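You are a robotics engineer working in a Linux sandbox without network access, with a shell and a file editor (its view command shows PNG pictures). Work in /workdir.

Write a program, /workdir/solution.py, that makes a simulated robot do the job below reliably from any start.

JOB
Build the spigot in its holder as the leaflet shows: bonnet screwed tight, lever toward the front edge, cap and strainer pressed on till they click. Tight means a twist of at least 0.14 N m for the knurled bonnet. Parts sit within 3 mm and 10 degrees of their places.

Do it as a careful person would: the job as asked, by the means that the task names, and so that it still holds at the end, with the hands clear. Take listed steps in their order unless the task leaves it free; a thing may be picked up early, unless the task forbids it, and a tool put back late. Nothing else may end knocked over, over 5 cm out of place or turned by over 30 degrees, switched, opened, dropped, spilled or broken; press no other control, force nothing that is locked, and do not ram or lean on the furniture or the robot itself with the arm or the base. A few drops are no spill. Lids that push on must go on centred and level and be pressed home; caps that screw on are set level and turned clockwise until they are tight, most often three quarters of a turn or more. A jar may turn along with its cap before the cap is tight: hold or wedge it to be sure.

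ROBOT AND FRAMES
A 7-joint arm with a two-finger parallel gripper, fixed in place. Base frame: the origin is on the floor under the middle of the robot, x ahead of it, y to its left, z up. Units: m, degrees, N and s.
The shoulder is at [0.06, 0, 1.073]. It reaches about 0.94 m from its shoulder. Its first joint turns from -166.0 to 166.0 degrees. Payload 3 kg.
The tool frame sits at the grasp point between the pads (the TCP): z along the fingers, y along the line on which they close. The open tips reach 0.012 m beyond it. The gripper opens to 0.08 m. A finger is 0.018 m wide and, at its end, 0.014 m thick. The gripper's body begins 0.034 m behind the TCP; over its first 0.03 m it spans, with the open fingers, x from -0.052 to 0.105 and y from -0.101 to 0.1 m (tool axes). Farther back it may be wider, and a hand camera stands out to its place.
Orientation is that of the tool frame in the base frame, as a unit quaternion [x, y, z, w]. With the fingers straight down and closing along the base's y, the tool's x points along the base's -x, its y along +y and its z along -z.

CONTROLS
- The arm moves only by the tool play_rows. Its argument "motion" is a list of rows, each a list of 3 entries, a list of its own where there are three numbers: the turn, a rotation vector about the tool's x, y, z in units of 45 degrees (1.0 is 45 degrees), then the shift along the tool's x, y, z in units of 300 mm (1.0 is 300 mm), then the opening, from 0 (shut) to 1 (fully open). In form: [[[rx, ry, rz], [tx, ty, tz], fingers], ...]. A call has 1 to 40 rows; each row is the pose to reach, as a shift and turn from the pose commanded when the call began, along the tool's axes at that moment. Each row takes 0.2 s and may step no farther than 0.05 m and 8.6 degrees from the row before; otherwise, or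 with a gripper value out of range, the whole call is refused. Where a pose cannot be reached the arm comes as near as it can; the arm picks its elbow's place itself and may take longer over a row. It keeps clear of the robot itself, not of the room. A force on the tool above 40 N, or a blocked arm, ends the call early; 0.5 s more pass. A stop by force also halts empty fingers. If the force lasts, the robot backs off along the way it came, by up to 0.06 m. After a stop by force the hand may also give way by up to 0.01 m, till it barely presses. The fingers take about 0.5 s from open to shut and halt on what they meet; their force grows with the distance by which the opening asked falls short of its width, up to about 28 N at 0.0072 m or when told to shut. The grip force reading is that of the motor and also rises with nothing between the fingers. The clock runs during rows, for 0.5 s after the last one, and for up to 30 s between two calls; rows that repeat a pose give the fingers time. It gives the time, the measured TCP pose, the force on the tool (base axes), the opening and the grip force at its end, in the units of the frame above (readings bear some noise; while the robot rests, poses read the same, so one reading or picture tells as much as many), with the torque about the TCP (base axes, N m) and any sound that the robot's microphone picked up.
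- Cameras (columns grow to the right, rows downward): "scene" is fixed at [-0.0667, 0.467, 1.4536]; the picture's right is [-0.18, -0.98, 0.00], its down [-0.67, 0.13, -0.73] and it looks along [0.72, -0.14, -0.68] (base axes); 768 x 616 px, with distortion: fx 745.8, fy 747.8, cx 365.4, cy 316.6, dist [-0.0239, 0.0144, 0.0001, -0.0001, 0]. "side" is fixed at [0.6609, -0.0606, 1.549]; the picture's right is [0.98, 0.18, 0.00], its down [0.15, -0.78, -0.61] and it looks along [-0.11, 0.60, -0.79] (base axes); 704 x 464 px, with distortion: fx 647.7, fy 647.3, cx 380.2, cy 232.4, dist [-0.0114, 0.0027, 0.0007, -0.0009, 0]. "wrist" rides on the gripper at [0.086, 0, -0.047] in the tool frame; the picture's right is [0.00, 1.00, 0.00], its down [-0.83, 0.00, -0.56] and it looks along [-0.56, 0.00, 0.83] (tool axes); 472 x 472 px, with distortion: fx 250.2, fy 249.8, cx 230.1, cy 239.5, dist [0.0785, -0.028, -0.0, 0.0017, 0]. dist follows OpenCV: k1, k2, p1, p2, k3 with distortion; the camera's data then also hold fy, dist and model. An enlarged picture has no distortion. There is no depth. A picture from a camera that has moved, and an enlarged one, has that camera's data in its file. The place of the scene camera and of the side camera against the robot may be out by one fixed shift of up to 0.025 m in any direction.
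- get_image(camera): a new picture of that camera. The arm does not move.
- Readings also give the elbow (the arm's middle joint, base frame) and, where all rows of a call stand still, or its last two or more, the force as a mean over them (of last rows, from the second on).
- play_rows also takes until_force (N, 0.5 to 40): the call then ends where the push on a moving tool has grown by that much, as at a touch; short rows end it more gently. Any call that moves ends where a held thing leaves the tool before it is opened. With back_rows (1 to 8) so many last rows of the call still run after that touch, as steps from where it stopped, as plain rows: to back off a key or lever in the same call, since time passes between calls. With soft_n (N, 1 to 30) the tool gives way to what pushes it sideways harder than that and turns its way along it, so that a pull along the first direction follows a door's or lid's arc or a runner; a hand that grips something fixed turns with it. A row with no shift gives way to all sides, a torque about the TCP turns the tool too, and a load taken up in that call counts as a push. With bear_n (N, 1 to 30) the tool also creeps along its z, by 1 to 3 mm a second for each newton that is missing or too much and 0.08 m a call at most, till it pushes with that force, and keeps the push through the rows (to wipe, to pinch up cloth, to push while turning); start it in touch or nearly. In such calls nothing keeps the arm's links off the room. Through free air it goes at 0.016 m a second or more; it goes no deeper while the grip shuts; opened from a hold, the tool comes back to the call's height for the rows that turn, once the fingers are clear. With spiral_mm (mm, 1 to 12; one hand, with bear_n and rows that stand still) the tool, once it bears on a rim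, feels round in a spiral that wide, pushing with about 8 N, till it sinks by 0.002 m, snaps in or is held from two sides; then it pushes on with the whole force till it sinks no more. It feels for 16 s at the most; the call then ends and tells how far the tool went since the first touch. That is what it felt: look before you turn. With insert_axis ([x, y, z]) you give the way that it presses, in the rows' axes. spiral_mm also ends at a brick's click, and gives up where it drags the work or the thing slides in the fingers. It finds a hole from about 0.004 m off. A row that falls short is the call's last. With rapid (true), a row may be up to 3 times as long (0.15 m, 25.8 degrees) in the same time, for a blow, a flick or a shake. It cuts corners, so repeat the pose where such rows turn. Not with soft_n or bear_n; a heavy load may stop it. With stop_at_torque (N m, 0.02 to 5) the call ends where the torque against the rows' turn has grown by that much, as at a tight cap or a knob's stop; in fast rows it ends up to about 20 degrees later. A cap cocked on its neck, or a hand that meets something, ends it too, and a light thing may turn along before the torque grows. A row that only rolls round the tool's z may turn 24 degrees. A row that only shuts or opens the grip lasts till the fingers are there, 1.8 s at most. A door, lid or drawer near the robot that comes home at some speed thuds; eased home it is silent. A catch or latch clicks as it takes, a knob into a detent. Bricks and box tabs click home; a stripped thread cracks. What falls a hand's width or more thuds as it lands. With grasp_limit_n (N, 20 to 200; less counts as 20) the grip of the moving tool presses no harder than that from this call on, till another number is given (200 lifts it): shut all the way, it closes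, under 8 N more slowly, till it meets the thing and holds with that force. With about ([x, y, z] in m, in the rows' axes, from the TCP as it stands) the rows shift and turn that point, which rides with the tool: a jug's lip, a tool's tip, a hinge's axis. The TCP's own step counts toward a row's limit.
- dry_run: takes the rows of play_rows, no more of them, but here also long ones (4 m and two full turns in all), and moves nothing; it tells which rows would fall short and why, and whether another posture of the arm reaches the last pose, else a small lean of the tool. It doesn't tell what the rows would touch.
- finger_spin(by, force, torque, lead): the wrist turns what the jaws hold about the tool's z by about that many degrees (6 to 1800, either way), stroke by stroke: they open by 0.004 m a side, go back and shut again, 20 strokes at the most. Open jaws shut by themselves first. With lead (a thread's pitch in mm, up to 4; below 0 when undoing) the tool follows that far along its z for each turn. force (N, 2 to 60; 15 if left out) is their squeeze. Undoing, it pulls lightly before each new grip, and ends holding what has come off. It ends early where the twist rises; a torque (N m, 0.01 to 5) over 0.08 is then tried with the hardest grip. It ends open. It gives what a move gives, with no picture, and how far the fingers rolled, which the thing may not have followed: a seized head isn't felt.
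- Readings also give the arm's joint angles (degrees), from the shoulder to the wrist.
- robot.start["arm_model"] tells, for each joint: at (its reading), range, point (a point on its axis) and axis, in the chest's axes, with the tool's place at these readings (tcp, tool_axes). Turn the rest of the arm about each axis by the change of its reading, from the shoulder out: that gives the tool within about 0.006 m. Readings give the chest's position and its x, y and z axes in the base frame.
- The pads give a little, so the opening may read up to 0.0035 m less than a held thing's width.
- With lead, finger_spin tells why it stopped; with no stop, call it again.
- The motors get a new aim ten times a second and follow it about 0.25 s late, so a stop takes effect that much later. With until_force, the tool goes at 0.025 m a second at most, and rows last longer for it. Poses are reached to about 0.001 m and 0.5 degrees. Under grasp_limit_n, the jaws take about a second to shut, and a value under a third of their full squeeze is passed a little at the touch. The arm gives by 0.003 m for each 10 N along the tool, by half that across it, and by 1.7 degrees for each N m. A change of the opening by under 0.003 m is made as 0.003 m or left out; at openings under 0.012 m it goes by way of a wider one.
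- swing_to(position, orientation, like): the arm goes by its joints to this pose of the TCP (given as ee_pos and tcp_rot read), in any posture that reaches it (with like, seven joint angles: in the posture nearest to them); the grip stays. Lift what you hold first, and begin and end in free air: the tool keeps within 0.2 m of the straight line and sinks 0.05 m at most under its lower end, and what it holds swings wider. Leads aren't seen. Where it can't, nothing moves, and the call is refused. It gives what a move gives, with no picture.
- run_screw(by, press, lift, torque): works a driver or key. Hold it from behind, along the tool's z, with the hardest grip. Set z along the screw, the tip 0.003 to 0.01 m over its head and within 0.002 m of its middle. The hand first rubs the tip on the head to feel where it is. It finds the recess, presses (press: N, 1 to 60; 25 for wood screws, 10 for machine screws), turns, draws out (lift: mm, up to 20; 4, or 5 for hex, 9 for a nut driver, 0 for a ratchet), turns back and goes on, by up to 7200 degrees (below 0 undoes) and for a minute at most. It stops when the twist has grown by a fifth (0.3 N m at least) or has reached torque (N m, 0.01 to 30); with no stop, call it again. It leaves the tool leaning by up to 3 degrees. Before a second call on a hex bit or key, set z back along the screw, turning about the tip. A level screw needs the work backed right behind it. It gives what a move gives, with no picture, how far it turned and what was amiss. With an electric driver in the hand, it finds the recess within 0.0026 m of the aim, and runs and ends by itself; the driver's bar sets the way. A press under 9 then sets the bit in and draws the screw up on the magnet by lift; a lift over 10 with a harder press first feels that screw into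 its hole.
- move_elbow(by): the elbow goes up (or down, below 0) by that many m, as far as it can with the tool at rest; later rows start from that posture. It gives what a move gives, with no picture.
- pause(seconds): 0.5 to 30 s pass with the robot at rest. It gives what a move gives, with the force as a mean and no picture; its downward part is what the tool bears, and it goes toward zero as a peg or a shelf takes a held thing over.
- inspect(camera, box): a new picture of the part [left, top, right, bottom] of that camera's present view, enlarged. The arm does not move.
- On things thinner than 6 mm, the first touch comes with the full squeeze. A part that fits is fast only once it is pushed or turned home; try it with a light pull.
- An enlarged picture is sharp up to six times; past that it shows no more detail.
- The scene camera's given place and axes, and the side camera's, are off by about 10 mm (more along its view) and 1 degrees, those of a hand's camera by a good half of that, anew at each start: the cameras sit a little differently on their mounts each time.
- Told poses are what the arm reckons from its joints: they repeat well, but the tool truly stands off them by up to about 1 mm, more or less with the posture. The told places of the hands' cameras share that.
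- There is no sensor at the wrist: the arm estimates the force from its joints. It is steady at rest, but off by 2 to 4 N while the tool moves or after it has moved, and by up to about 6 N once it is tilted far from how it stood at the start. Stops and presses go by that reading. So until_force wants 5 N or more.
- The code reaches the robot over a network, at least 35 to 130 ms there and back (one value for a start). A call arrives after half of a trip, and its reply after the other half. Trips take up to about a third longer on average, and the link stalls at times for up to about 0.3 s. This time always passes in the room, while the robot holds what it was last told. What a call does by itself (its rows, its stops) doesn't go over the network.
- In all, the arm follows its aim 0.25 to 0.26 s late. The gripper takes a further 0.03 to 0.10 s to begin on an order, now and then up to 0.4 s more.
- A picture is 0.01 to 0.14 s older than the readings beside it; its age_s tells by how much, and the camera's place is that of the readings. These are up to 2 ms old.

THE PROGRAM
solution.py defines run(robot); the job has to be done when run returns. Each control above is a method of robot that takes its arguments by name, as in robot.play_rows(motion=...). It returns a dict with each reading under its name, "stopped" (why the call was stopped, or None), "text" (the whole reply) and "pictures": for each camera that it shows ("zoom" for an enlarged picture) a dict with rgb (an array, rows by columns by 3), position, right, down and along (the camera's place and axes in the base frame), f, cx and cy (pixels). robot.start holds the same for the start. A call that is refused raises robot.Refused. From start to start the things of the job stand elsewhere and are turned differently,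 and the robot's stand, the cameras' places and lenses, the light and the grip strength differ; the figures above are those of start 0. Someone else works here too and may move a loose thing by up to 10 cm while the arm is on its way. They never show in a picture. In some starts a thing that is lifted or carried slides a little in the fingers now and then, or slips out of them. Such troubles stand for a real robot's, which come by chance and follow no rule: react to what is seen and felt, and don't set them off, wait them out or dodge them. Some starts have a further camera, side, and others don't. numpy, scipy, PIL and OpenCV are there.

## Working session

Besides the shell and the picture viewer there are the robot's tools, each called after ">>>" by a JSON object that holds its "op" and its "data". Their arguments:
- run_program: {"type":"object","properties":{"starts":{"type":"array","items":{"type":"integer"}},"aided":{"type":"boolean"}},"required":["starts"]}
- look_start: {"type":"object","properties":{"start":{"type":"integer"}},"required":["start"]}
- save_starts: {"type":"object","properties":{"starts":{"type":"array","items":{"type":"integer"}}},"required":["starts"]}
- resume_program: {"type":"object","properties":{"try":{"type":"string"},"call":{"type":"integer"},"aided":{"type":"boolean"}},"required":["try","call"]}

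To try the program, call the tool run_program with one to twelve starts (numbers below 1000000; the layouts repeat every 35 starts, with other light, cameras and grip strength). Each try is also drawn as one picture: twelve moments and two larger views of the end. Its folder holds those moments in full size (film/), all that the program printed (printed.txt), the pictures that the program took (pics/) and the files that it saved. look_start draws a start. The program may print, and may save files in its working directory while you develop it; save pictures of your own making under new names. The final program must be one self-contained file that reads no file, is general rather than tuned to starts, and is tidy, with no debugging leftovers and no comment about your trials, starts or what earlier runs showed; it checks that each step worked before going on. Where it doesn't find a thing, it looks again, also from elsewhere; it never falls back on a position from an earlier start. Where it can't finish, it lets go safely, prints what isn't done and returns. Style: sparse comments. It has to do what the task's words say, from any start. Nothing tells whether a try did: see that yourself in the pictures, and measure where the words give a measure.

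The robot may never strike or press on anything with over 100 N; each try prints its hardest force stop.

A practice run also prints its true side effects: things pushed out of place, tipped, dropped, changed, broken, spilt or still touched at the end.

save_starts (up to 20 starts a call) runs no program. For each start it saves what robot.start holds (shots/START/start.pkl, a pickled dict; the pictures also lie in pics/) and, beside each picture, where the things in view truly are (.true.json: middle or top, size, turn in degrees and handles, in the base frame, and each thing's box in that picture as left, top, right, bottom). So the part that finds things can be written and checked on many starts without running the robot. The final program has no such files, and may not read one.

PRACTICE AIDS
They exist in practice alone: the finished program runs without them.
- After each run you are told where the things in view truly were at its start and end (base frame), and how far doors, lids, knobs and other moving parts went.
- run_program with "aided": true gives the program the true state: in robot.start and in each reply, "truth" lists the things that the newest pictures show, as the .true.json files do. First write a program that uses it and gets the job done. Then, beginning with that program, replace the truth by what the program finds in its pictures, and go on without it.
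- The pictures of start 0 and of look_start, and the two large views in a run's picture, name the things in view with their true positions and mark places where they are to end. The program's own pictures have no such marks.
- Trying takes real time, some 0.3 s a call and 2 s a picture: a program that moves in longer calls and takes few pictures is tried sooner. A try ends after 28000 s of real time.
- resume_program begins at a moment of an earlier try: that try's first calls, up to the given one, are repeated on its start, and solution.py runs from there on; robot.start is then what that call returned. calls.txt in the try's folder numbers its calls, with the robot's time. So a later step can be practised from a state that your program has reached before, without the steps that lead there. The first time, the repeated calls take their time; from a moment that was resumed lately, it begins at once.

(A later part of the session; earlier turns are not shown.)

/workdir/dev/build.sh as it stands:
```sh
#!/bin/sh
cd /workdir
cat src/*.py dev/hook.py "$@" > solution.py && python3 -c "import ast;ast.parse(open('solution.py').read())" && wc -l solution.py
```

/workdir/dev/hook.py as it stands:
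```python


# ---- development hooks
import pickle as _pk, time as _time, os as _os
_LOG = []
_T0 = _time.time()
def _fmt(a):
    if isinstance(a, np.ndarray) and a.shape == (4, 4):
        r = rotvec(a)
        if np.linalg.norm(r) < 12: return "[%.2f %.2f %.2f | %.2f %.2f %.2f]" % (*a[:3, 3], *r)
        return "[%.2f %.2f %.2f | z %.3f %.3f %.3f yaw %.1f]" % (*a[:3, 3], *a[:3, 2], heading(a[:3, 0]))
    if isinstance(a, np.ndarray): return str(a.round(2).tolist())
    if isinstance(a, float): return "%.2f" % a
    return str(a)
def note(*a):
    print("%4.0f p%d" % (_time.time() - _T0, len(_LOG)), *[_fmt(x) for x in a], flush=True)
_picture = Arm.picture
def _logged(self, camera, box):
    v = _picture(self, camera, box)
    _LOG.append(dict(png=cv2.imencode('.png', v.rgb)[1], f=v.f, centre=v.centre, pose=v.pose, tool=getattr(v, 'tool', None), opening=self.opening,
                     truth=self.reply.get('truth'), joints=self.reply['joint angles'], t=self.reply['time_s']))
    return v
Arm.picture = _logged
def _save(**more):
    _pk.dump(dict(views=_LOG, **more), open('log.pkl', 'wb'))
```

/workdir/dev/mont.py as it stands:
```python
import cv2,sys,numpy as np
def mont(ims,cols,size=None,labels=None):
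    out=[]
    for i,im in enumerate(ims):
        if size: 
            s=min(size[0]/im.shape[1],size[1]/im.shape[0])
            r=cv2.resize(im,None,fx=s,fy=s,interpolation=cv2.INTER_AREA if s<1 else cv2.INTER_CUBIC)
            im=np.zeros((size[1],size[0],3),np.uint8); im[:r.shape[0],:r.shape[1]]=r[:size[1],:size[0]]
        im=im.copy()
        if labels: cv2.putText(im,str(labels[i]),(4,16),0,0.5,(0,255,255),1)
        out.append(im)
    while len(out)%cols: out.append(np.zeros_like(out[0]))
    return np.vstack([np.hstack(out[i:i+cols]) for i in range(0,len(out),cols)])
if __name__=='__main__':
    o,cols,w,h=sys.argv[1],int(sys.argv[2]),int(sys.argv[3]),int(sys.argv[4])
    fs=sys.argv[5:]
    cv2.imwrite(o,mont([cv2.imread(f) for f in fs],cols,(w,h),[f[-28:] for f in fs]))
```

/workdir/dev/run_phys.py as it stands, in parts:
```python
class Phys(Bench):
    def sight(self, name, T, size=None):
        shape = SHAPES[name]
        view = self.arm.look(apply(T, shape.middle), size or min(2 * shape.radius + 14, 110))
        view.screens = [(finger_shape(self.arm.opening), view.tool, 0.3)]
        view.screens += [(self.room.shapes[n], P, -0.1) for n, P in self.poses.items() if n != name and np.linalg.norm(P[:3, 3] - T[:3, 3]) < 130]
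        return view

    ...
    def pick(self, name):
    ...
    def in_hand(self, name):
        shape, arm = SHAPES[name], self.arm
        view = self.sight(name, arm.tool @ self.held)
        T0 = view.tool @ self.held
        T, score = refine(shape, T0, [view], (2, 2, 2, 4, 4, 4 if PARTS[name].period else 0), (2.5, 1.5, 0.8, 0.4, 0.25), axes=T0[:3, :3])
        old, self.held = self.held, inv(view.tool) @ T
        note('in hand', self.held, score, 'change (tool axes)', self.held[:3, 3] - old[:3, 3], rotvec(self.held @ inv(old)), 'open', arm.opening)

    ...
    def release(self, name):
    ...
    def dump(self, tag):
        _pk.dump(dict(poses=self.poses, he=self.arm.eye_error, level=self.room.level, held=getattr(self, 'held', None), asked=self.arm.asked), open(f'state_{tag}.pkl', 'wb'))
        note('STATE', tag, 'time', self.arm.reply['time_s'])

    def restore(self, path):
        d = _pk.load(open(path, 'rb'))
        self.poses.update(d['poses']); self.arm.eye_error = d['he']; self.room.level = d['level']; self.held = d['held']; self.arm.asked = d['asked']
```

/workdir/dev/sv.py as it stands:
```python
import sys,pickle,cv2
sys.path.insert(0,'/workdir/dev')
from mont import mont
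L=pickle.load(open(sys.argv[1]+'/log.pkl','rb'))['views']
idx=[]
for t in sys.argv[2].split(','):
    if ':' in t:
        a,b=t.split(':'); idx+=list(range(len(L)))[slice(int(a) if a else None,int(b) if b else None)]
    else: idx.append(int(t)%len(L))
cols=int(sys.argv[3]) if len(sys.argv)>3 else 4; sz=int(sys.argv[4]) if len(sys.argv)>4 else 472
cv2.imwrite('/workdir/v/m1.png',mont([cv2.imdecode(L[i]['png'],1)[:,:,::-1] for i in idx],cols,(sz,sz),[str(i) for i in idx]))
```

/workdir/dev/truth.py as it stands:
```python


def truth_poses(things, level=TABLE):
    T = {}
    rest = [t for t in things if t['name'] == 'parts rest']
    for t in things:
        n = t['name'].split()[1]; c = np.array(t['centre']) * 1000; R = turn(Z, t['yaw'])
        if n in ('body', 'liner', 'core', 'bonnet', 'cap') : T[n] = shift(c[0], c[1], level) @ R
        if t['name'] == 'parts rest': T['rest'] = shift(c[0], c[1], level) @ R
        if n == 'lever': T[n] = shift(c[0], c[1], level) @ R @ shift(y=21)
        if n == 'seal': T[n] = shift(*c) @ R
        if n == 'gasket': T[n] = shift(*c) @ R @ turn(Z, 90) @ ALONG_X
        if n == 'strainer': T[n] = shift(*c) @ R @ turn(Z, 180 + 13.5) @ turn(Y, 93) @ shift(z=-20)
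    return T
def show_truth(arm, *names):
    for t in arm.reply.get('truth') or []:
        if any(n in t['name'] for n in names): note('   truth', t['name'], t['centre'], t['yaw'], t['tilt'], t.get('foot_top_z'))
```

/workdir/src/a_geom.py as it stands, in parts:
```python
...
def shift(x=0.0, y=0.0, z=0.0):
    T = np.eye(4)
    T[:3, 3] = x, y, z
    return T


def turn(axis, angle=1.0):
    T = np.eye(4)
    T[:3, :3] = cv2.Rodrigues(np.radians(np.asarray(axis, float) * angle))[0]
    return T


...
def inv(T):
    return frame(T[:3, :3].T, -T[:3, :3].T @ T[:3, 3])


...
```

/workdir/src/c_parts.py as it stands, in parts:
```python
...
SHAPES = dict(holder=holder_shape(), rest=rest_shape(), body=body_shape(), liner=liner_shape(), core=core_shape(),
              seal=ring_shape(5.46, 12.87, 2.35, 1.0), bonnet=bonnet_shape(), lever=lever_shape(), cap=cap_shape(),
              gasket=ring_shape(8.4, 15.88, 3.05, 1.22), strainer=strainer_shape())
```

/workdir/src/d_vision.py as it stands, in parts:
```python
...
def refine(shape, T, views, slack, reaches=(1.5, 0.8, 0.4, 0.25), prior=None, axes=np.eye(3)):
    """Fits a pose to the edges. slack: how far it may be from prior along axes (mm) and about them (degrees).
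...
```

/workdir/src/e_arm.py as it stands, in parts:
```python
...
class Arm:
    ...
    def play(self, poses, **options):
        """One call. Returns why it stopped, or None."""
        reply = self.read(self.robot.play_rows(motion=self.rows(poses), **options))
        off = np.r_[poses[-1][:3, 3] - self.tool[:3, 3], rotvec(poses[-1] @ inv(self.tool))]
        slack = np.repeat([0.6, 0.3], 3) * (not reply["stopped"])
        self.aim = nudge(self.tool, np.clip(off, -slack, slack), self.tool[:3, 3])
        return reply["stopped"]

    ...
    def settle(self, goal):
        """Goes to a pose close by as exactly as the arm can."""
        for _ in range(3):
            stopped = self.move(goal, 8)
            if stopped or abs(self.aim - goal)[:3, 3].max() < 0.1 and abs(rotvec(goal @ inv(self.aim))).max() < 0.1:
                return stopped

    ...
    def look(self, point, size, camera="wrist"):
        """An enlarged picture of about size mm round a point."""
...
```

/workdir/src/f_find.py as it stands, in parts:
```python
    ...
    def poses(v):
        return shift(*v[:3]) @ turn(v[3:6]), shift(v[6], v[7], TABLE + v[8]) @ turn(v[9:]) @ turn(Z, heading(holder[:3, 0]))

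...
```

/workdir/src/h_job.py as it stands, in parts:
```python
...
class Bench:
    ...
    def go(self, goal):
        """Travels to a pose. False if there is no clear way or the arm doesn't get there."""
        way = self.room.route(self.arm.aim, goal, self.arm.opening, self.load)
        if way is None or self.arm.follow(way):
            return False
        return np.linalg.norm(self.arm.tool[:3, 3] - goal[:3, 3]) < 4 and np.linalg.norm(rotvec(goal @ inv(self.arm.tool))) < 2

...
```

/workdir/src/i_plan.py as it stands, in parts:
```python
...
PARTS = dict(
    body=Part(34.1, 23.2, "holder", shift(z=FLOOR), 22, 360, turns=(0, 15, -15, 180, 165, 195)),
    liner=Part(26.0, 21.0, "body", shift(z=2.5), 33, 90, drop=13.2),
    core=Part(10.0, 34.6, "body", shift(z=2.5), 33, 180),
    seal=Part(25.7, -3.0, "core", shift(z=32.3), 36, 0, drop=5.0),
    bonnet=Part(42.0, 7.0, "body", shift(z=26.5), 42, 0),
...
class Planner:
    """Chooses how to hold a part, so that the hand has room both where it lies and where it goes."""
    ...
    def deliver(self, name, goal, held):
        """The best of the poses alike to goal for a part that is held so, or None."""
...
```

>>> {"op": "run_program", "data": {"starts": [0], "aided": true}}

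```text
start 0: the program crashed; ended at 53 s after 46 calls; force stops 0; side effects: none; picture: runs/010_start0/film.png
truly, at the start (base frame, m): spigot body middle [0.444, 0.559, 0.758], turned 1.0 degrees; valve liner middle [0.666, 0.426, 0.755], turned 46.0 degrees; valve core middle [0.471, 0.409, 0.773], turned 50.0 degrees; stem seal middle [0.716, 0.389, 0.755], turned -30.0 degrees; spigot lever middle [0.52, 0.323, 0.746], turned -6.0 degrees; shank gasket middle [0.688, 0.341, 0.762], turned -120.0 degrees; knurled bonnet middle [0.524, 0.61, 0.75], turned -38.0 degrees; stem cap middle [0.528, 0.395, 0.748], turned -14.0 degrees; mesh strainer middle [0.663, 0.289, 0.757], turned 136.0 degrees
truly, at the end (base frame, m): spigot body middle [0.595, 0.474, 0.792], turned -45.0 degrees; valve liner middle [0.595, 0.474, 0.821], turned 135.0 degrees; valve core middle [0.471, 0.409, 0.773], turned 50.0 degrees; stem seal middle [0.716, 0.389, 0.755], turned -30.0 degrees; spigot lever middle [0.52, 0.323, 0.746], turned -6.0 degrees; shank gasket middle [0.688, 0.341, 0.762], turned -120.0 degrees; knurled bonnet middle [0.524, 0.61, 0.75], turned -38.0 degrees; stem cap middle [0.528, 0.395, 0.748], turned -14.0 degrees; mesh strainer middle [0.663, 0.289, 0.757], turned 136.0 degrees; parts rest middle [0.688, 0.34, 0.748], turned -30.0 degrees; spigot leaflet middle [0.768, 0.691, 0.873], turned -31.0 degrees; gift bottle middle [0.37, 0.691, 0.812], turned -45.0 degrees; gift bottle middle [0.43, 0.751, 0.812], turned -20.0 degrees; gift bottle middle [0.31, 0.631, 0.812], turned -70.0 degrees
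0.4, -4.5, 3.6] None []
  21 p12 in hand [0.17 -0.22 35.41 | z -0.010 0.001 -1.000 yaw -14.7] 0.80 change (tool axes) [0.07, 0.05, -0.03] [-0.11, 0.16, -0.01] open 32.80
  22 p12 released [1.3, -3.2, 0.0] []
  23 p13 body in holder [0.18 0.42 34.41 | 0.09 -0.03 0.25] 0.79
  23 p13    truth spigot body [0.595, 0.474, 0.792] -45.00 0 [0.774, 0.81]
  23 p13 STATE body time 31.10
  25 p13 go True G [-0.00 0.00 33.00 | z 0.000 -0.000 -1.000 yaw 150.0]
  26 p14 liner lies [666.44 425.90 739.79 | z 0.000 0.000 1.000 yaw 46.1] 0.88 vs truth [0.24 -0.39 0.24 | 0.00 0.00 0.14]
  28 p14 down None [1.0, -2.8, 0.6]
  28 p15 second look [-0.03 0.04 0.10 | 0.03 -0.05 0.05] 0.84 tool off [-0.15 0.19 0.43 | -0.28 -0.11 -0.05]
  29 p15 grip 25.20 28.20 [1.0, -2.8, 0.6] expected [0.26 -0.33 32.47 | z -0.001 0.004 -1.000 yaw 150.0]
  30 p16 in hand [0.28 -0.27 32.42 | z -0.009 0.004 -1.000 yaw 149.8] 0.77 change (tool axes) [0.02, 0.06, -0.05] [-0.02, 0.43, -0.21] open 25.20
  32 p17 in hand [0.28 -0.26 32.43 | z -0.010 0.003 -1.000 yaw 150.0] 0.79 change (tool axes) [0.0, 0.0, 0.01] [-0.04, 0.05, 0.18] open 25.20
  36 p17 go True
  36 p18 in hand [0.30 -0.30 32.42 | z -0.010 0.005 -1.000 yaw 150.0] 0.77 change (tool axes) [0.02, -0.03, -0.0] [0.11, 0.02, 0.02] open 25.20
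  37 p19 base [0.09 0.27 0.31 | 0.00 0.00 0.00] 0.75
  38 p19 before [-0.41 -0.07 23.06 | -0.03 0.13 -0.10] [2.3, -3.1, 0.3]
  39 p19 after [-0.27 -0.63 15.75 | -0.03 0.13 -0.10] [1.7, -3.5, 1.8] stopped in row 7: the force on the tool changed by as much as was asked; the commanded pose now lies on the row's line, as far along as the tool got []
  40 p20 in hand [0.52 -0.14 32.35 | z -0.016 0.001 -1.000 yaw 149.9] 0.76 change (tool axes) [0.22, 0.15, -0.08] [-0.2, 0.33, -0.05] open 25.20
  41 p20 released [2.6, -3.0, 0.9] []
  42 p21 liner in holder [0.86 0.73 52.36 | z -0.008 0.005 1.000 yaw -179.4] 0.21
  42 p21    truth valve liner [0.595, 0.474, 0.821] 135.00 0 [0.806, 0.836]
  42 p21 STATE liner time 53.00
Traceback (most recent call last):
  File "solution.py", line 1115, in run
    b.pick(name); b.place(name, over); b.dump(name)
    ~~~~~~^^^^^^
  File "solution.py", line 1030, in pick
    T, G = self.planner.plan(name, goal)
    ^^^^
TypeError: cannot unpack non-iterable NoneType object
```

```bash
cd /workdir; head -22 runs/010_start0/printed.txt; python3 dev/sv.py runs/010_start0 2,3,4,7,8,9,12,17,18,19,20 4 400
```

```text
   4 p2 holder [601.49 469.25 742.56 | z 0.001 -0.003 1.000 yaw 136.1] 0.43
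   5 p3 holder [333.72 384.21 743.77 | z -0.003 -0.004 1.000 yaw 135.4] 0.17
   6 p5 holder [596.07 474.57 745.21 | z 0.001 -0.004 1.000 yaw 135.1] 0.79
   7 p5 go True G [0.00 -0.00 35.20 | z -0.000 0.000 -1.000 yaw -15.0]
   8 p6 body lies [443.27 558.54 739.80 | 0.00 0.00 1.35] 0.74 vs truth [-0.74 -0.45 0.25 | 0.00 0.00 0.35]
   9 p6 down None [1.9, -2.3, -0.2]
  10 p7 second look [0.37 -0.00 0.41 | 0.18 -0.23 -0.00] 0.68 tool off [-0.11 -0.16 -0.53 | 0.12 -0.09 -0.22]
  11 p7 grip 32.80 27.70 [2.2, -2.0, -0.2] expected [0.53 0.14 35.32 | z -0.004 0.002 -1.000 yaw -14.8]
  12 p8 in hand [0.16 -0.21 35.41 | z -0.008 0.001 -1.000 yaw -14.7] 0.79 change (tool axes) [-0.37, -0.35, 0.09] [-0.05, 0.21, 0.13] open 32.80
  13 p9 in hand [0.12 -0.23 35.41 | z -0.008 0.001 -1.000 yaw -14.7] 0.74 change (tool axes) [-0.04, -0.02, 0.01] [0.02, -0.01, -0.04] open 32.80
  16 p9 go True
  17 p10 in hand [0.10 -0.27 35.44 | z -0.007 0.003 -1.000 yaw -14.7] 0.81 change (tool axes) [-0.03, -0.04, 0.02] [0.08, -0.03, 0.02] open 32.80
  17 p11 base [-0.02 -0.09 0.28 | 0.00 0.00 0.00] 0.80
  18 p11 before [0.35 0.09 24.85 | 0.33 -0.13 0.29] [0.1, -3.1, -2.0]
  20 p11 after [0.37 0.73 0.15 | 0.22 -0.16 0.13] [-0.4, -4.5, 3.6] None []
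  21 p12 in hand [0.17 -0.22 35.41 | z -0.010 0.001 -1.000 yaw -14.7] 0.80 change (tool axes) [0.07, 0.05, -0.03] [-0.11, 0.16, -0.01] open 32.80
  22 p12 released [1.3, -3.2, 0.0] []
  23 p13 body in holder [0.18 0.42 34.41 | 0.09 -0.03 0.25] 0.79
  23 p13    truth spigot body [0.595, 0.474, 0.792] -45.00 0 [0.774, 0.81]
  23 p13 STATE body time 31.10
  25 p13 go True G [-0.00 0.00 33.00 | z 0.000 -0.000 -1.000 yaw 150.0]
  26 p14 liner lies [666.44 425.90 739.79 | z 0.000 0.000 1.000 yaw 46.1] 0.88 vs truth [0.24 -0.39 0.24 | 0.00 0.00 0.14]
```

View /workdir/v/m1.png

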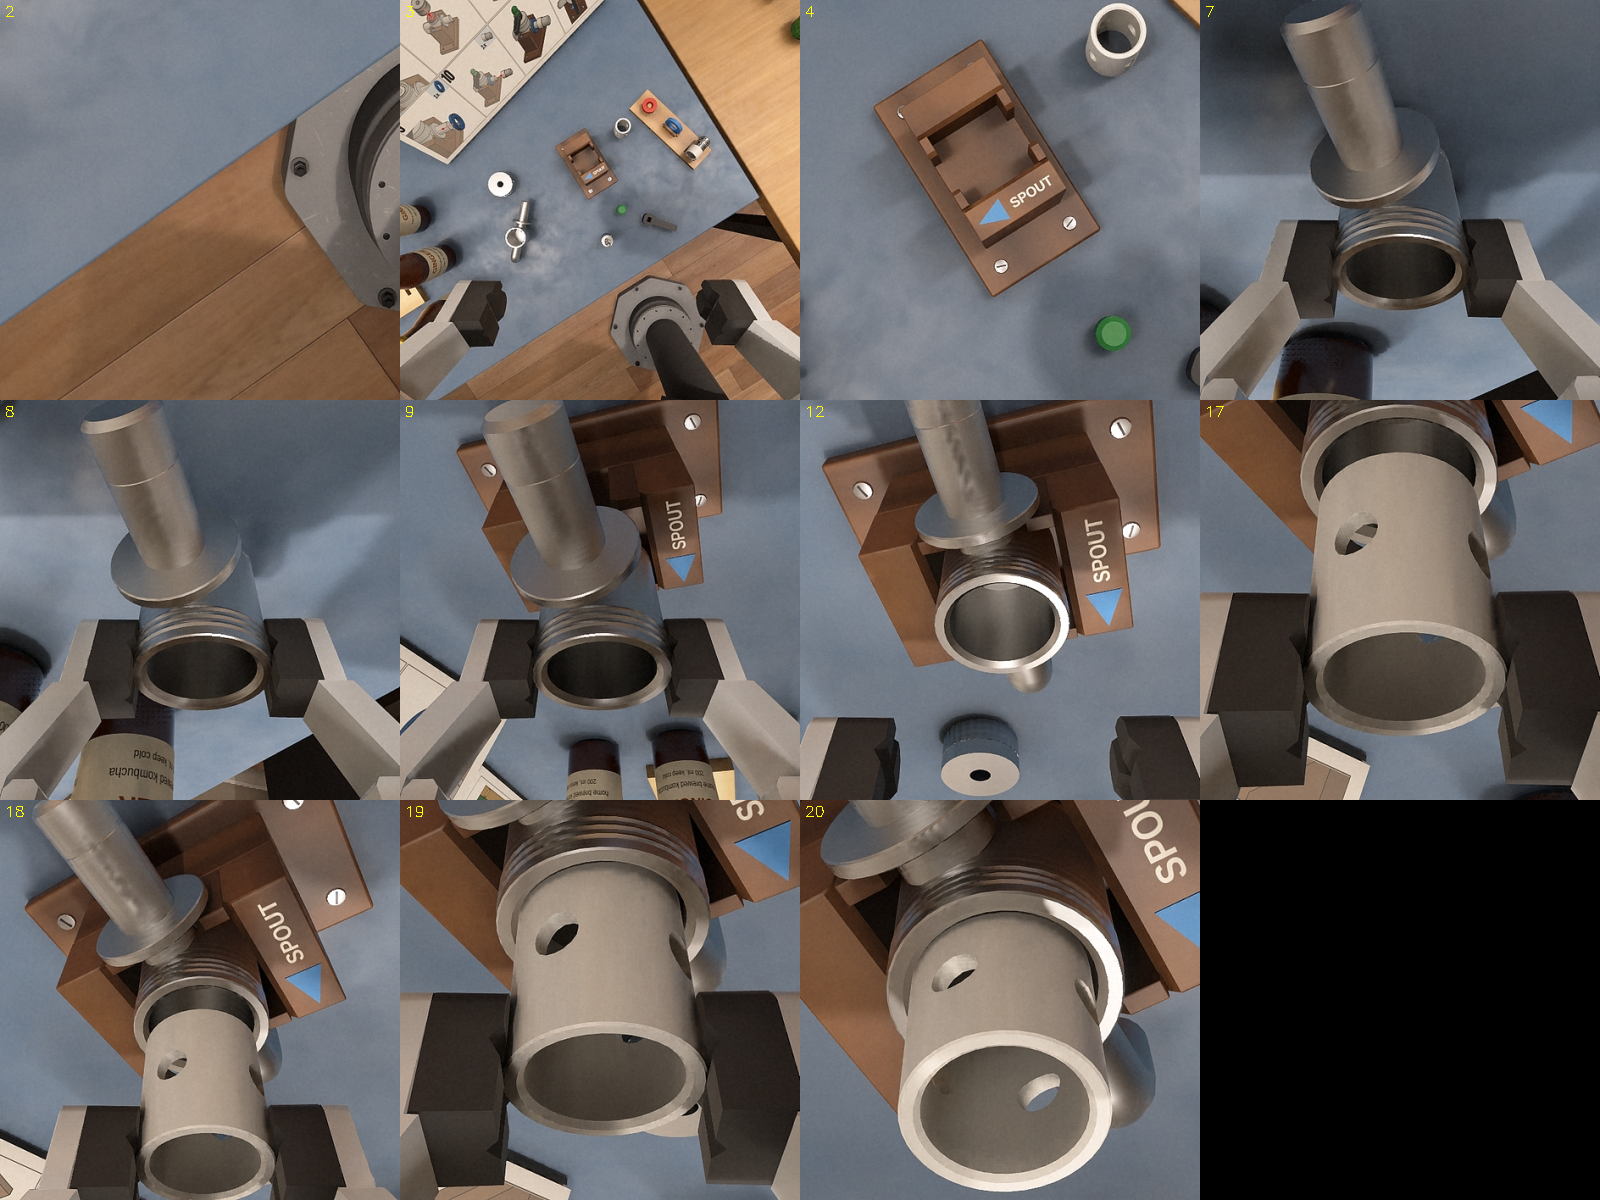

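```bash
cd /workdir; sed -n '24,46p' runs/010_start0/calls.txt
cat >> dev/run_phys.py <<'E'

    def probe(self, goal, depths, **kw):
        arm = self.arm
        for d in depths:
            st = arm.play([goal @ shift(z=d) @ inv(self.held)] * 2, **kw)
            note('probe', float(d), inv(goal) @ arm.tool @ self.held, arm.force, arm.reply['moment'], st, [l for l in arm.reply['text'].split('\n') if 'sound' in l or 'hear' in l])
            arm.aim = goal @ shift(z=d) @ inv(self.held) if not st else arm.aim
            if st: break

    def approach(self, name):
        arm, part, shape = self.arm, PARTS[name], SHAPES[name]
        base = self.poses[part.base]
        goal = self.planner.deliver(name, base @ part.seat @ shift(z=part.drop), self.held)
        seat = inv(base) @ goal
        above = shift(z=part.depth - part.drop + 6)
        note('go', self.go(goal @ above @ inv(self.held)))
        self.load = None
        self.in_hand(name)
        self.poses[name] = arm.tool @ self.held
        view = self.sight(part.base, base)
        B, score = refine(SHAPES[part.base], base, [view], (0.7, 0.7, 0.3, 0, 0, 0))
        note('base', inv(base) @ B, score)
        goal = B @ seat
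        arm.settle(goal @ shift(z=part.depth - part.drop + 3) @ inv(self.held))
        note('before', inv(goal) @ arm.tool @ self.held, arm.force)
        return goal
E
cat > dev/r1.py <<'E'


def run(robot):
    b = Phys(robot); b.planner = Planner(b.room)
    try:
        b.restore('/workdir/runs/010_start0/state_body.pkl')
        b.arm.look(b.poses['body'][:3,3], 60)
        b.pick('liner'); goal = b.approach('liner')
        b.probe(goal, [20, 19, 18, 17, 16, 15, 14, 13, 12, 11, 10, 9, 8, 6, 4, 2, 0])
        b.in_hand('liner'); b.poses['liner'] = b.arm.tool @ b.held; b.release('liner'); b.dump('liner')
    finally:
        _save()
E
dev/build.sh dev/truth.py dev/run_phys.py dev/r1.py
```

```text
24 27.4 s inspect
25 29.6 s play_rows
26 31.1 s play_rows
27 31.2 s inspect
28 35.6 s play_rows
29 35.7 s inspect
30 37.1 s play_rows
31 38.6 s play_rows
32 39.6 s play_rows
33 39.6 s inspect
34 40.9 s play_rows
35 41.0 s inspect
36 42.4 s play_rows
37 42.5 s inspect
38 47.1 s play_rows
39 47.2 s inspect
40 47.3 s inspect
41 48.4 s play_rows
42 50.3 s play_rows
43 50.4 s inspect
44 51.4 s play_rows
45 53.0 s play_rows
46 53.0 s inspect
1142 solution.py
```

>>> {"op": "resume_program", "data": {"try": "runs/010_start0", "call": 27, "aided": true}}

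```text
start 0: the program crashed; ended at 31 s after 0 calls; force stops 0; side effects: none; picture: runs/011_start0/film.png
truly, at the start (base frame, m): spigot body middle [0.444, 0.559, 0.758], turned 1.0 degrees; valve liner middle [0.666, 0.426, 0.755], turned 46.0 degrees; valve core middle [0.471, 0.409, 0.773], turned 50.0 degrees; stem seal middle [0.716, 0.389, 0.755], turned -30.0 degrees; spigot lever middle [0.52, 0.323, 0.746], turned -6.0 degrees; shank gasket middle [0.688, 0.341, 0.762], turned -120.0 degrees; knurled bonnet middle [0.524, 0.61, 0.75], turned -38.0 degrees; stem cap middle [0.528, 0.395, 0.748], turned -14.0 degrees; mesh strainer middle [0.663, 0.289, 0.757], turned 136.0 degrees
truly, at the end (base frame, m): spigot body middle [0.595, 0.474, 0.792], turned -45.0 degrees; valve liner middle [0.666, 0.426, 0.755], turned 46.0 degrees; valve core middle [0.471, 0.409, 0.773], turned 50.0 degrees; stem seal middle [0.716, 0.389, 0.755], turned -30.0 degrees; spigot lever middle [0.52, 0.323, 0.746], turned -6.0 degrees; shank gasket middle [0.688, 0.341, 0.762], turned -120.0 degrees; knurled bonnet middle [0.524, 0.61, 0.75], turned -38.0 degrees; stem cap middle [0.528, 0.395, 0.748], turned -14.0 degrees; mesh strainer middle [0.663, 0.289, 0.757], turned 136.0 degrees; parts rest middle [0.688, 0.34, 0.748], turned -30.0 degrees; spigot leaflet middle [0.768, 0.691, 0.873], turned -31.0 degrees; gift bottle middle [0.37, 0.691, 0.812], turned -45.0 degrees; gift bottle middle [0.43, 0.751, 0.812], turned -20.0 degrees; gift bottle middle [0.31, 0.631, 0.812], turned -70.0 degrees
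Traceback (most recent call last):
  File "solution.py", line 1137, in run
    b.arm.look(b.poses['body'][:3,3], 60)
    ~~~~~~~~~~^^^^^^^^^^^^^^^^^^^^^^^^^^^
  File "solution.py", line 673, in look
    lens = self.robot.start["pictures"][camera]
           ~~~~~~~~~~~~~~~~~~~~~~~~~~~~^^^^^^^^
KeyError: 'wrist'
```

```bash
cd /workdir; cat >> dev/hook.py <<'E'
class Resumed:
    def __init__(self, robot, start):
        self._robot = robot
        old = _pk.load(open(start, 'rb')) if isinstance(start, str) else start
        self.start = {**old, **robot.start, 'pictures': old['pictures'], 'arm_model': old['arm_model']}
    def __getattr__(self, name): return getattr(self._robot, name)
E
sed -i "s|b = Phys(robot);|b = Phys(Resumed(robot, '/workdir/shots/0/start.pkl'));|" dev/r1.py; dev/build.sh dev/truth.py dev/run_phys.py dev/r1.py
```

```text
1148 solution.py
```

>>> {"op": "resume_program", "data": {"try": "runs/010_start0", "call": 26, "aided": true}}

```text
start 0: the program ran to its end; ended at 68 s after 36 calls; force stops 0; side effects: none; picture: runs/012_start0/film.png
truly, at the start (base frame, m): spigot body middle [0.444, 0.559, 0.758], turned 1.0 degrees; valve liner middle [0.666, 0.426, 0.755], turned 46.0 degrees; valve core middle [0.471, 0.409, 0.773], turned 50.0 degrees; stem seal middle [0.716, 0.389, 0.755], turned -30.0 degrees; spigot lever middle [0.52, 0.323, 0.746], turned -6.0 degrees; shank gasket middle [0.688, 0.341, 0.762], turned -120.0 degrees; knurled bonnet middle [0.524, 0.61, 0.75], turned -38.0 degrees; stem cap middle [0.528, 0.395, 0.748], turned -14.0 degrees; mesh strainer middle [0.663, 0.289, 0.757], turned 136.0 degrees
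truly, at the end (base frame, m): spigot body middle [0.595, 0.474, 0.792], turned -45.0 degrees; valve liner middle [0.596, 0.474, 0.816], turned 135.0 degrees; valve core middle [0.471, 0.409, 0.773], turned 50.0 degrees; stem seal middle [0.716, 0.389, 0.755], turned -30.0 degrees; spigot lever middle [0.52, 0.323, 0.746], turned -6.0 degrees; shank gasket middle [0.688, 0.341, 0.762], turned -120.0 degrees; knurled bonnet middle [0.524, 0.61, 0.75], turned -38.0 degrees; stem cap middle [0.528, 0.395, 0.748], turned -14.0 degrees; mesh strainer middle [0.663, 0.289, 0.757], turned 136.0 degrees; parts rest middle [0.688, 0.34, 0.748], turned -30.0 degrees; spigot leaflet middle [0.768, 0.691, 0.873], turned -31.0 degrees; gift bottle middle [0.37, 0.691, 0.812], turned -45.0 degrees; gift bottle middle [0.43, 0.751, 0.812], turned -20.0 degrees; gift bottle middle [0.31, 0.631, 0.812], turned -70.0 degrees
.02 33.09 | z -0.004 -0.005 -1.000 yaw 149.7] 0.79 change (tool axes) [-0.02, 0.0, 0.01] [-0.01, -0.02, -0.05] open 25.20
  37 p5 go True
  38 p6 in hand [-0.40 -0.01 33.09 | z -0.004 -0.004 -1.000 yaw 149.8] 0.79 change (tool axes) [0.03, -0.03, -0.0] [0.07, 0.03, 0.14] open 25.20
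  39 p7 base [0.14 0.10 0.12 | 0.00 0.00 0.00] 0.77
  40 p7 before [-0.69 0.21 22.92 | 0.16 0.24 -0.02] [1.9, -2.9, 0.8]
  40 p7 probe 20.00 [-0.69 0.50 20.32 | 0.16 0.24 -0.02] [2.2, -2.4, 0.9] [0.18, 0.14, 0.18] None []
  41 p7 probe 19.00 [-0.41 0.50 19.22 | 0.16 0.24 -0.02] [2.3, -2.7, 0.7] [0.23, 0.14, 0.16] None []
  42 p7 probe 18.00 [-0.48 0.57 17.92 | 0.16 0.24 -0.02] [2.2, -2.8, 0.5] [0.24, 0.17, 0.21] None []
  42 p7 probe 17.00 [-0.55 0.50 17.52 | 0.16 0.24 -0.02] [2.3, -2.8, 1.5] [0.21, 0.14, 0.24] None []
  44 p7 probe 16.00 [-0.55 0.50 17.52 | 0.16 0.24 -0.02] [2.1, -3.0, 2.9] [0.19, 0.18, 0.26] None []
  44 p7 probe 15.00 [-0.48 0.43 17.42 | 0.16 0.24 -0.02] [1.7, -3.2, 4.4] [0.17, 0.16, 0.26] None []
  45 p7 probe 14.00 [-0.40 0.09 16.52 | 0.06 0.12 -0.02] [2.0, -3.3, 4.5] [0.31, 0.07, 0.3] None []
  46 p7 probe 13.00 [-0.48 -0.12 15.62 | 0.06 0.12 -0.02] [1.4, -2.9, 4.9] [0.21, 0.06, 0.21] None []
  47 p7 probe 12.00 [-0.55 -0.06 15.62 | 0.16 0.24 -0.02] [0.5, -3.7, 6.3] [0.22, 0.04, 0.2] None []
  48 p7 probe 11.00 [-0.55 -0.06 15.52 | 0.16 0.24 -0.02] [0.0, -4.2, 7.9] [0.2, 0.06, 0.2] None []
  49 p7 probe 10.00 [-0.55 -0.75 15.02 | 0.06 0.12 -0.02] [0.3, -4.0, 8.3] [0.25, 0.08, 0.18] None []
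  50 p7 probe 9.00 [-0.41 -0.75 14.32 | 0.06 0.12 -0.02] [-0.6, -4.4, 9.4] [0.17, 0.12, 0.21] None []
  51 p7 probe 8.00 [-0.47 -0.75 13.82 | -0.05 0.10 -0.02] [0.2, -2.7, 9.3] [0.23, 0.1, 0.19] None []
  52 p7 probe 6.00 [-0.69 -0.75 13.62 | 0.06 0.12 -0.02] [-2.0, -5.4, 12.1] [0.13, 0.11, 0.16] None []
  53 p7 probe 4.00 [-0.60 -0.75 13.12 | -0.18 0.20 -0.02] [-0.1, -3.4, 14.0] [0.12, 0.06, 0.19] None []
  54 p7 probe 2.00 [-0.40 -0.96 11.61 | -0.05 0.10 -0.02] [-2.1, -3.5, 14.7] [0.04, 0.15, 0.23] None []
  55 p7 probe 0.00 [-0.25 -0.74 10.61 | -0.16 0.09 -0.02] [-3.3, -4.4, 17.6] [0.06, 0.11, 0.28] None []
  56 p8 in hand [0.06 0.06 32.59 | z -0.017 -0.006 -1.000 yaw 149.8] 0.73 change (tool axes) [0.46, 0.07, -0.5] [-0.12, 0.76, 0.02] open 25.20
  57 p8 released [0.7, -2.0, 0.6] []
  58 p9 liner in holder [0.90 0.97 46.91 | z -0.005 0.007 1.000 yaw -179.5] 0.17
  58 p9    truth valve liner [0.596, 0.474, 0.816] 135.00 1 [0.801, 0.831]
  58 p9 STATE liner time 68.00
```

```bash
cd /workdir; cat $(ls -d runs/* | tail -1)/printed.txt | cut -c1-200
```

```text
  25 p1 go True G [-0.00 0.00 33.00 | z 0.000 -0.000 -1.000 yaw 150.0]
  27 p2 liner lies [666.15 425.79 739.69 | z 0.000 0.000 1.000 yaw 46.1] 0.87 vs truth [-0.05 -0.25 0.14 | 0.00 0.00 0.11]
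  28 p2 down None [1.3, -3.3, 0.6]
  29 p3 second look [-0.01 0.01 0.02 | 0.08 0.01 0.12] 0.83 tool off [0.36 -0.10 -0.16 | 0.11 0.23 0.10]
  30 p3 grip 25.20 27.70 [1.2, -3.1, 0.8] expected [-0.48 0.17 33.14 | z 0.003 -0.003 -1.000 yaw 149.8]
  31 p4 in hand [-0.40 0.02 33.08 | z -0.004 -0.005 -1.000 yaw 149.7] 0.80 change (tool axes) [0.08, -0.15, -0.06] [-0.14, 0.41, -0.04] open 25.20
  33 p5 in hand [-0.43 0.02 33.09 | z -0.004 -0.005 -1.000 yaw 149.7] 0.79 change (tool axes) [-0.02, 0.0, 0.01] [-0.01, -0.02, -0.05] open 25.20
  37 p5 go True
  38 p6 in hand [-0.40 -0.01 33.09 | z -0.004 -0.004 -1.000 yaw 149.8] 0.79 change (tool axes) [0.03, -0.03, -0.0] [0.07, 0.03, 0.14] open 25.20
  39 p7 base [0.14 0.10 0.12 | 0.00 0.00 0.00] 0.77
  40 p7 before [-0.69 0.21 22.92 | 0.16 0.24 -0.02] [1.9, -2.9, 0.8]
  40 p7 probe 20.00 [-0.69 0.50 20.32 | 0.16 0.24 -0.02] [2.2, -2.4, 0.9] [0.18, 0.14, 0.18] None []
  41 p7 probe 19.00 [-0.41 0.50 19.22 | 0.16 0.24 -0.02] [2.3, -2.7, 0.7] [0.23, 0.14, 0.16] None []
  42 p7 probe 18.00 [-0.48 0.57 17.92 | 0.16 0.24 -0.02] [2.2, -2.8, 0.5] [0.24, 0.17, 0.21] None []
  42 p7 probe 17.00 [-0.55 0.50 17.52 | 0.16 0.24 -0.02] [2.3, -2.8, 1.5] [0.21, 0.14, 0.24] None []
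  44 p7 probe 16.00 [-0.55 0.50 17.52 | 0.16 0.24 -0.02] [2.1, -3.0, 2.9] [0.19, 0.18, 0.26] None []
  44 p7 probe 15.00 [-0.48 0.43 17.42 | 0.16 0.24 -0.02] [1.7, -3.2, 4.4] [0.17, 0.16, 0.26] None []
  45 p7 probe 14.00 [-0.40 0.09 16.52 | 0.06 0.12 -0.02] [2.0, -3.3, 4.5] [0.31, 0.07, 0.3] None []
  46 p7 probe 13.00 [-0.48 -0.12 15.62 | 0.06 0.12 -0.02] [1.4, -2.9, 4.9] [0.21, 0.06, 0.21] None []
  47 p7 probe 12.00 [-0.55 -0.06 15.62 | 0.16 0.24 -0.02] [0.5, -3.7, 6.3] [0.22, 0.04, 0.2] None []
  48 p7 probe 11.00 [-0.55 -0.06 15.52 | 0.16 0.24 -0.02] [0.0, -4.2, 7.9] [0.2, 0.06, 0.2] None []
  49 p7 probe 10.00 [-0.55 -0.75 15.02 | 0.06 0.12 -0.02] [0.3, -4.0, 8.3] [0.25, 0.08, 0.18] None []
  50 p7 probe 9.00 [-0.41 -0.75 14.32 | 0.06 0.12 -0.02] [-0.6, -4.4, 9.4] [0.17, 0.12, 0.21] None []
  51 p7 probe 8.00 [-0.47 -0.75 13.82 | -0.05 0.10 -0.02] [0.2, -2.7, 9.3] [0.23, 0.1, 0.19] None []
  52 p7 probe 6.00 [-0.69 -0.75 13.62 | 0.06 0.12 -0.02] [-2.0, -5.4, 12.1] [0.13, 0.11, 0.16] None []
  53 p7 probe 4.00 [-0.60 -0.75 13.12 | -0.18 0.20 -0.02] [-0.1, -3.4, 14.0] [0.12, 0.06, 0.19] None []
  54 p7 probe 2.00 [-0.40 -0.96 11.61 | -0.05 0.10 -0.02] [-2.1, -3.5, 14.7] [0.04, 0.15, 0.23] None []
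  55 p7 probe 0.00 [-0.25 -0.74 10.61 | -0.16 0.09 -0.02] [-3.3, -4.4, 17.6] [0.06, 0.11, 0.28] None []
  56 p8 in hand [0.06 0.06 32.59 | z -0.017 -0.006 -1.000 yaw 149.8] 0.73 change (tool axes) [0.46, 0.07, -0.5] [-0.12, 0.76, 0.02] open 25.20
  57 p8 released [0.7, -2.0, 0.6] []
  58 p9 liner in holder [0.90 0.97 46.91 | z -0.005 0.007 1.000 yaw -179.5] 0.17
  58 p9    truth valve liner [0.596, 0.474, 0.816] 135.00 1 [0.801, 0.831]
  58 p9 STATE liner time 68.00
```

```bash
cd /workdir; ls runs/003_start0/pics runs/004_start0/pics | head -60; python3 dev/sv.py runs/012_start0 5,6,7,8 4 472; cp v/m1.png v/m2.png; python3 dev/mont.py v/m1.png 6 320 260 $(ls runs/003_start0/pics/*.png | head -24)
```

```text
runs/003_start0/pics:
000_scene.json
000_scene.png
000_side.json
000_side.png
000_wrist.json
000_wrist.png
001_zoom.json
001_zoom.png
002_zoom.json
002_zoom.png
003_zoom.json
003_zoom.png
004_zoom.json
004_zoom.png
005_zoom.json
005_zoom.png
006_zoom.json
006_zoom.png
007_zoom.json
007_zoom.png
008_zoom.json
008_zoom.png

runs/004_start0/pics:
000_scene.json
000_scene.png
000_side.json
000_side.png
000_wrist.json
000_wrist.png
003_wrist.json
003_wrist.png
005_wrist.json
005_wrist.png
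006_side.json
006_side.png
007_scene.json
007_scene.png
008_zoom.json
008_zoom.png
011_wrist.json
011_wrist.png
012_zoom.json
012_zoom.png
015_zoom.json
015_zoom.png
016_zoom.json
016_zoom.png
020_scene.json
020_scene.png
021_zoom.json
021_zoom.png
023_scene.json
023_scene.png
024_zoom.json
024_zoom.png
028_scene.json
028_scene.png
029_zoom.json
```

View /workdir/v/m1.png

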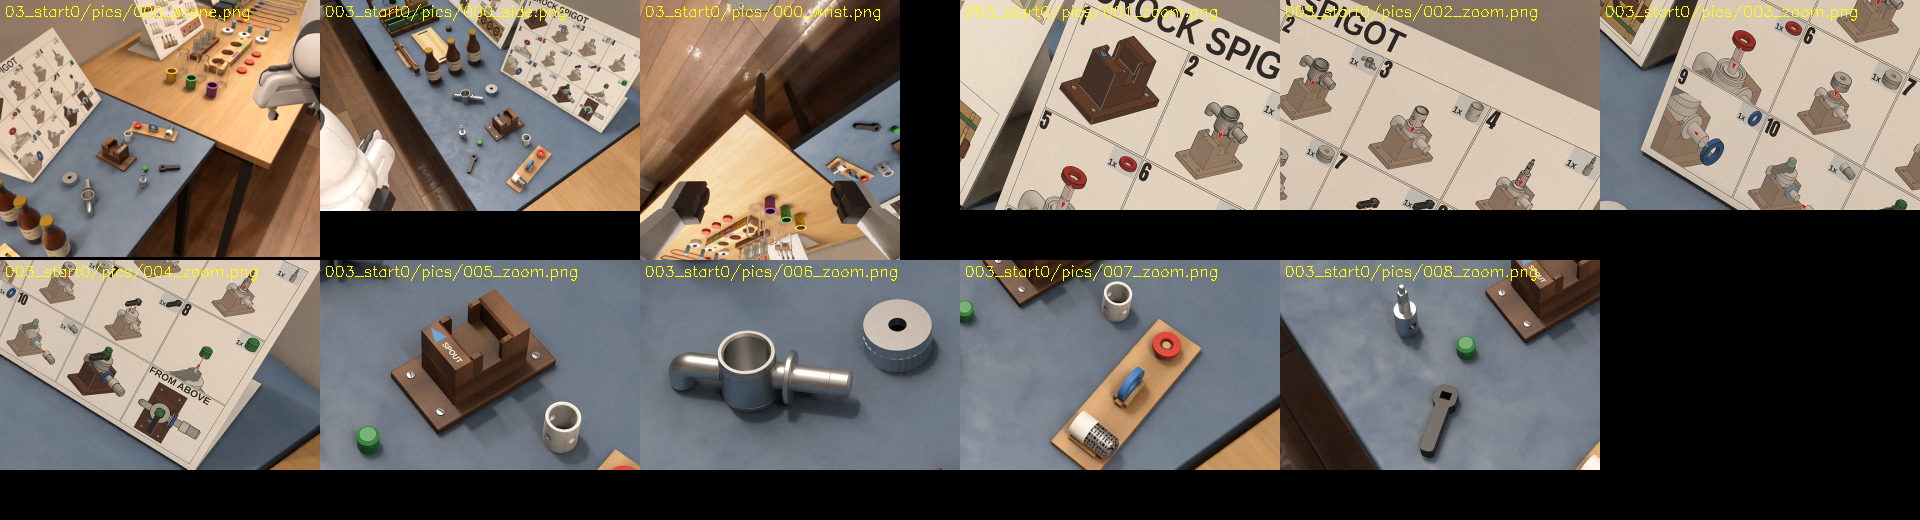

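View /workdir/v/m2.png

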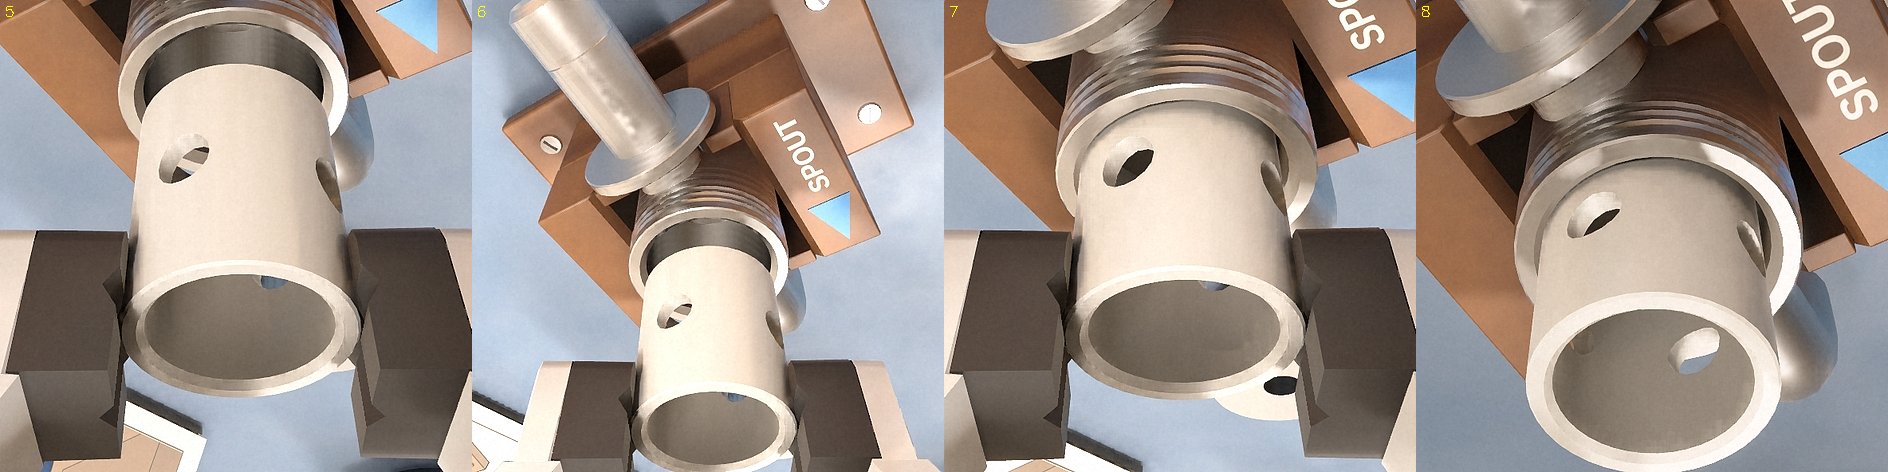

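```bash
cd /workdir; cat > dev/r1.py <<'E'


def run(robot):
    b = Phys(Resumed(robot, '/workdir/shots/0/start.pkl')); b.planner = Planner(b.room)
    try:
        b.restore('/workdir/runs/010_start0/state_body.pkl')
        b.arm.look(b.poses['body'][:3,3], 60)
        b.pick('liner'); goal = b.approach('liner'); b.dump('above')
        _pk.dump(goal, open('goal.pkl','wb'))
        b.probe(goal, [18, 16, 14, 12, 10])
        for a in range(4, 30, 4):
            note('turn', a); b.probe(goal @ turn(Z, a), [10])
        b.probe(goal @ turn(Z, 28), [6, 3, 0])
        b.in_hand('liner'); b.poses['liner'] = b.arm.tool @ b.held; b.release('liner'); b.dump('liner')
    finally:
        _save()
E
dev/build.sh dev/truth.py dev/run_phys.py dev/r1.py
```

```text
1152 solution.py
```

>>> {"op": "resume_program", "data": {"try": "runs/010_start0", "call": 26, "aided": true}}

```text
start 0: the program ran to its end; ended at 66 s after 34 calls; force stops 0; side effects: none; picture: runs/013_start0/film.png
truly, at the start (base frame, m): spigot body middle [0.444, 0.559, 0.758], turned 1.0 degrees; valve liner middle [0.666, 0.426, 0.755], turned 46.0 degrees; valve core middle [0.471, 0.409, 0.773], turned 50.0 degrees; stem seal middle [0.716, 0.389, 0.755], turned -30.0 degrees; spigot lever middle [0.52, 0.323, 0.746], turned -6.0 degrees; shank gasket middle [0.688, 0.341, 0.762], turned -120.0 degrees; knurled bonnet middle [0.524, 0.61, 0.75], turned -38.0 degrees; stem cap middle [0.528, 0.395, 0.748], turned -14.0 degrees; mesh strainer middle [0.663, 0.289, 0.757], turned 136.0 degrees
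truly, at the end (base frame, m): spigot body middle [0.595, 0.473, 0.792], turned -44.0 degrees; valve liner middle [0.595, 0.474, 0.816], turned 163.0 degrees; valve core middle [0.471, 0.409, 0.773], turned 50.0 degrees; stem seal middle [0.716, 0.389, 0.755], turned -30.0 degrees; spigot lever middle [0.52, 0.323, 0.746], turned -6.0 degrees; shank gasket middle [0.688, 0.341, 0.762], turned -120.0 degrees; knurled bonnet middle [0.524, 0.61, 0.75], turned -38.0 degrees; stem cap middle [0.528, 0.395, 0.748], turned -14.0 degrees; mesh strainer middle [0.663, 0.289, 0.757], turned 136.0 degrees; parts rest middle [0.688, 0.34, 0.748], turned -30.0 degrees; spigot leaflet middle [0.768, 0.691, 0.873], turned -31.0 degrees; gift bottle middle [0.37, 0.691, 0.812], turned -45.0 degrees; gift bottle middle [0.43, 0.751, 0.812], turned -20.0 degrees; gift bottle middle [0.31, 0.631, 0.812], turned -70.0 degrees
2, 0.49, -0.09] open 25.20
  10 p5 in hand [0.01 -0.29 33.18 | z -0.004 0.004 -1.000 yaw 149.7] 0.80 change (tool axes) [-0.03, 0.01, 0.03] [-0.02, 0.03, 0.17] open 25.20
  14 p5 go True
  14 p6 in hand [0.04 -0.32 33.16 | z -0.004 0.005 -1.000 yaw 149.9] 0.77 change (tool axes) [0.04, -0.03, -0.02] [0.06, -0.02, 0.21] open 25.20
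  15 p7 base [0.22 0.05 0.15 | 0.00 0.00 0.00] 0.74
  16 p7 before [-0.66 -0.12 23.12 | 0.09 0.10 0.01] [2.1, -3.0, 0.6]
  16 p7 STATE above time 48.30
  17 p7 probe 18.00 [-0.60 -0.12 18.01 | 0.21 0.11 0.01] [2.7, -2.1, 0.8] [0.12, 0.21, 0.16] None []
  18 p7 probe 16.00 [-0.52 -0.26 17.61 | 0.09 0.10 0.01] [2.0, -2.7, 3.7] [0.08, 0.15, 0.14] None []
  18 p7 probe 14.00 [-0.31 -0.47 17.11 | 0.09 0.10 0.01] [2.1, -2.6, 4.9] [0.1, 0.23, 0.12] None []
  19 p7 probe 12.00 [-0.24 -0.47 15.71 | 0.21 0.11 0.01] [0.8, -4.4, 6.9] [0.14, 0.34, 0.16] None []
  21 p7 probe 10.00 [-0.23 -0.60 15.71 | -0.02 0.08 0.01] [1.1, -3.2, 9.2] [0.16, 0.34, 0.18] None []
  21 p7 turn 4
  22 p7 probe 10.00 [-0.50 -0.30 15.01 | -0.15 0.18 -0.23] [-0.9, -4.6, 9.2] [0.25, 0.4, 0.11] None []
  22 p7 turn 8
  23 p7 probe 10.00 [-0.50 -0.24 14.01 | -0.15 -0.05 -0.19] [-0.3, -4.7, 6.9] [0.18, 0.22, 0.08] None []
  23 p7 turn 12
  24 p7 probe 10.00 [-0.62 0.29 13.61 | -0.05 0.07 -0.28] [-2.0, -5.0, 7.2] [0.22, 0.14, 0.02] None []
  24 p7 turn 16
  25 p7 probe 10.00 [-0.54 0.53 13.41 | 0.05 0.06 -0.43] [-1.3, -3.1, 5.6] [0.2, 0.22, -0.11] None []
  25 p7 turn 20
  26 p7 probe 10.00 [-0.37 0.53 13.11 | 0.15 -0.07 -0.48] [-1.2, -2.8, 5.4] [0.07, 0.14, -0.03] None []
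  26 p7 turn 24
  27 p7 probe 10.00 [-0.48 0.52 12.51 | 0.14 0.03 -0.38] [-1.3, -2.0, 4.1] [0.02, 0.13, -0.02] None []
  27 p7 turn 28
  28 p7 probe 10.00 [-0.46 0.50 12.31 | 0.11 -0.09 -0.48] [-1.3, -0.9, 2.5] [-0.07, 0.06, 0.01] None []
  29 p7 probe 6.00 [-0.46 0.50 12.31 | 0.11 -0.09 -0.37] [-3.9, -3.1, 9.6] [-0.12, 0.13, 0.07] None []
  30 p7 probe 3.00 [-0.56 0.29 12.11 | 0.13 0.02 -0.22] [-5.5, -4.5, 14.5] [-0.12, 0.14, 0.17] None []
  31 p7 probe 0.00 [-0.51 0.03 9.91 | 0.01 0.03 -0.22] [-6.0, -4.5, 16.3] [-0.14, 0.01, 0.21] None []
  32 p8 in hand [-0.87 0.49 33.53 | z -0.017 -0.024 -1.000 yaw 150.2] 0.27 change (tool axes) [-0.92, 0.81, 0.36] [-1.65, 0.77, 0.34] open 25.20
  33 p8 released [1.4, 0.2, -0.6] []
  35 p9 liner in holder [0.55 0.03 46.37 | z -0.004 0.032 1.000 yaw -152.2] 0.15
  35 p9    truth valve liner [0.595, 0.474, 0.816] 163.00 1 [0.801, 0.832]
  35 p9 STATE liner time 66.00
```

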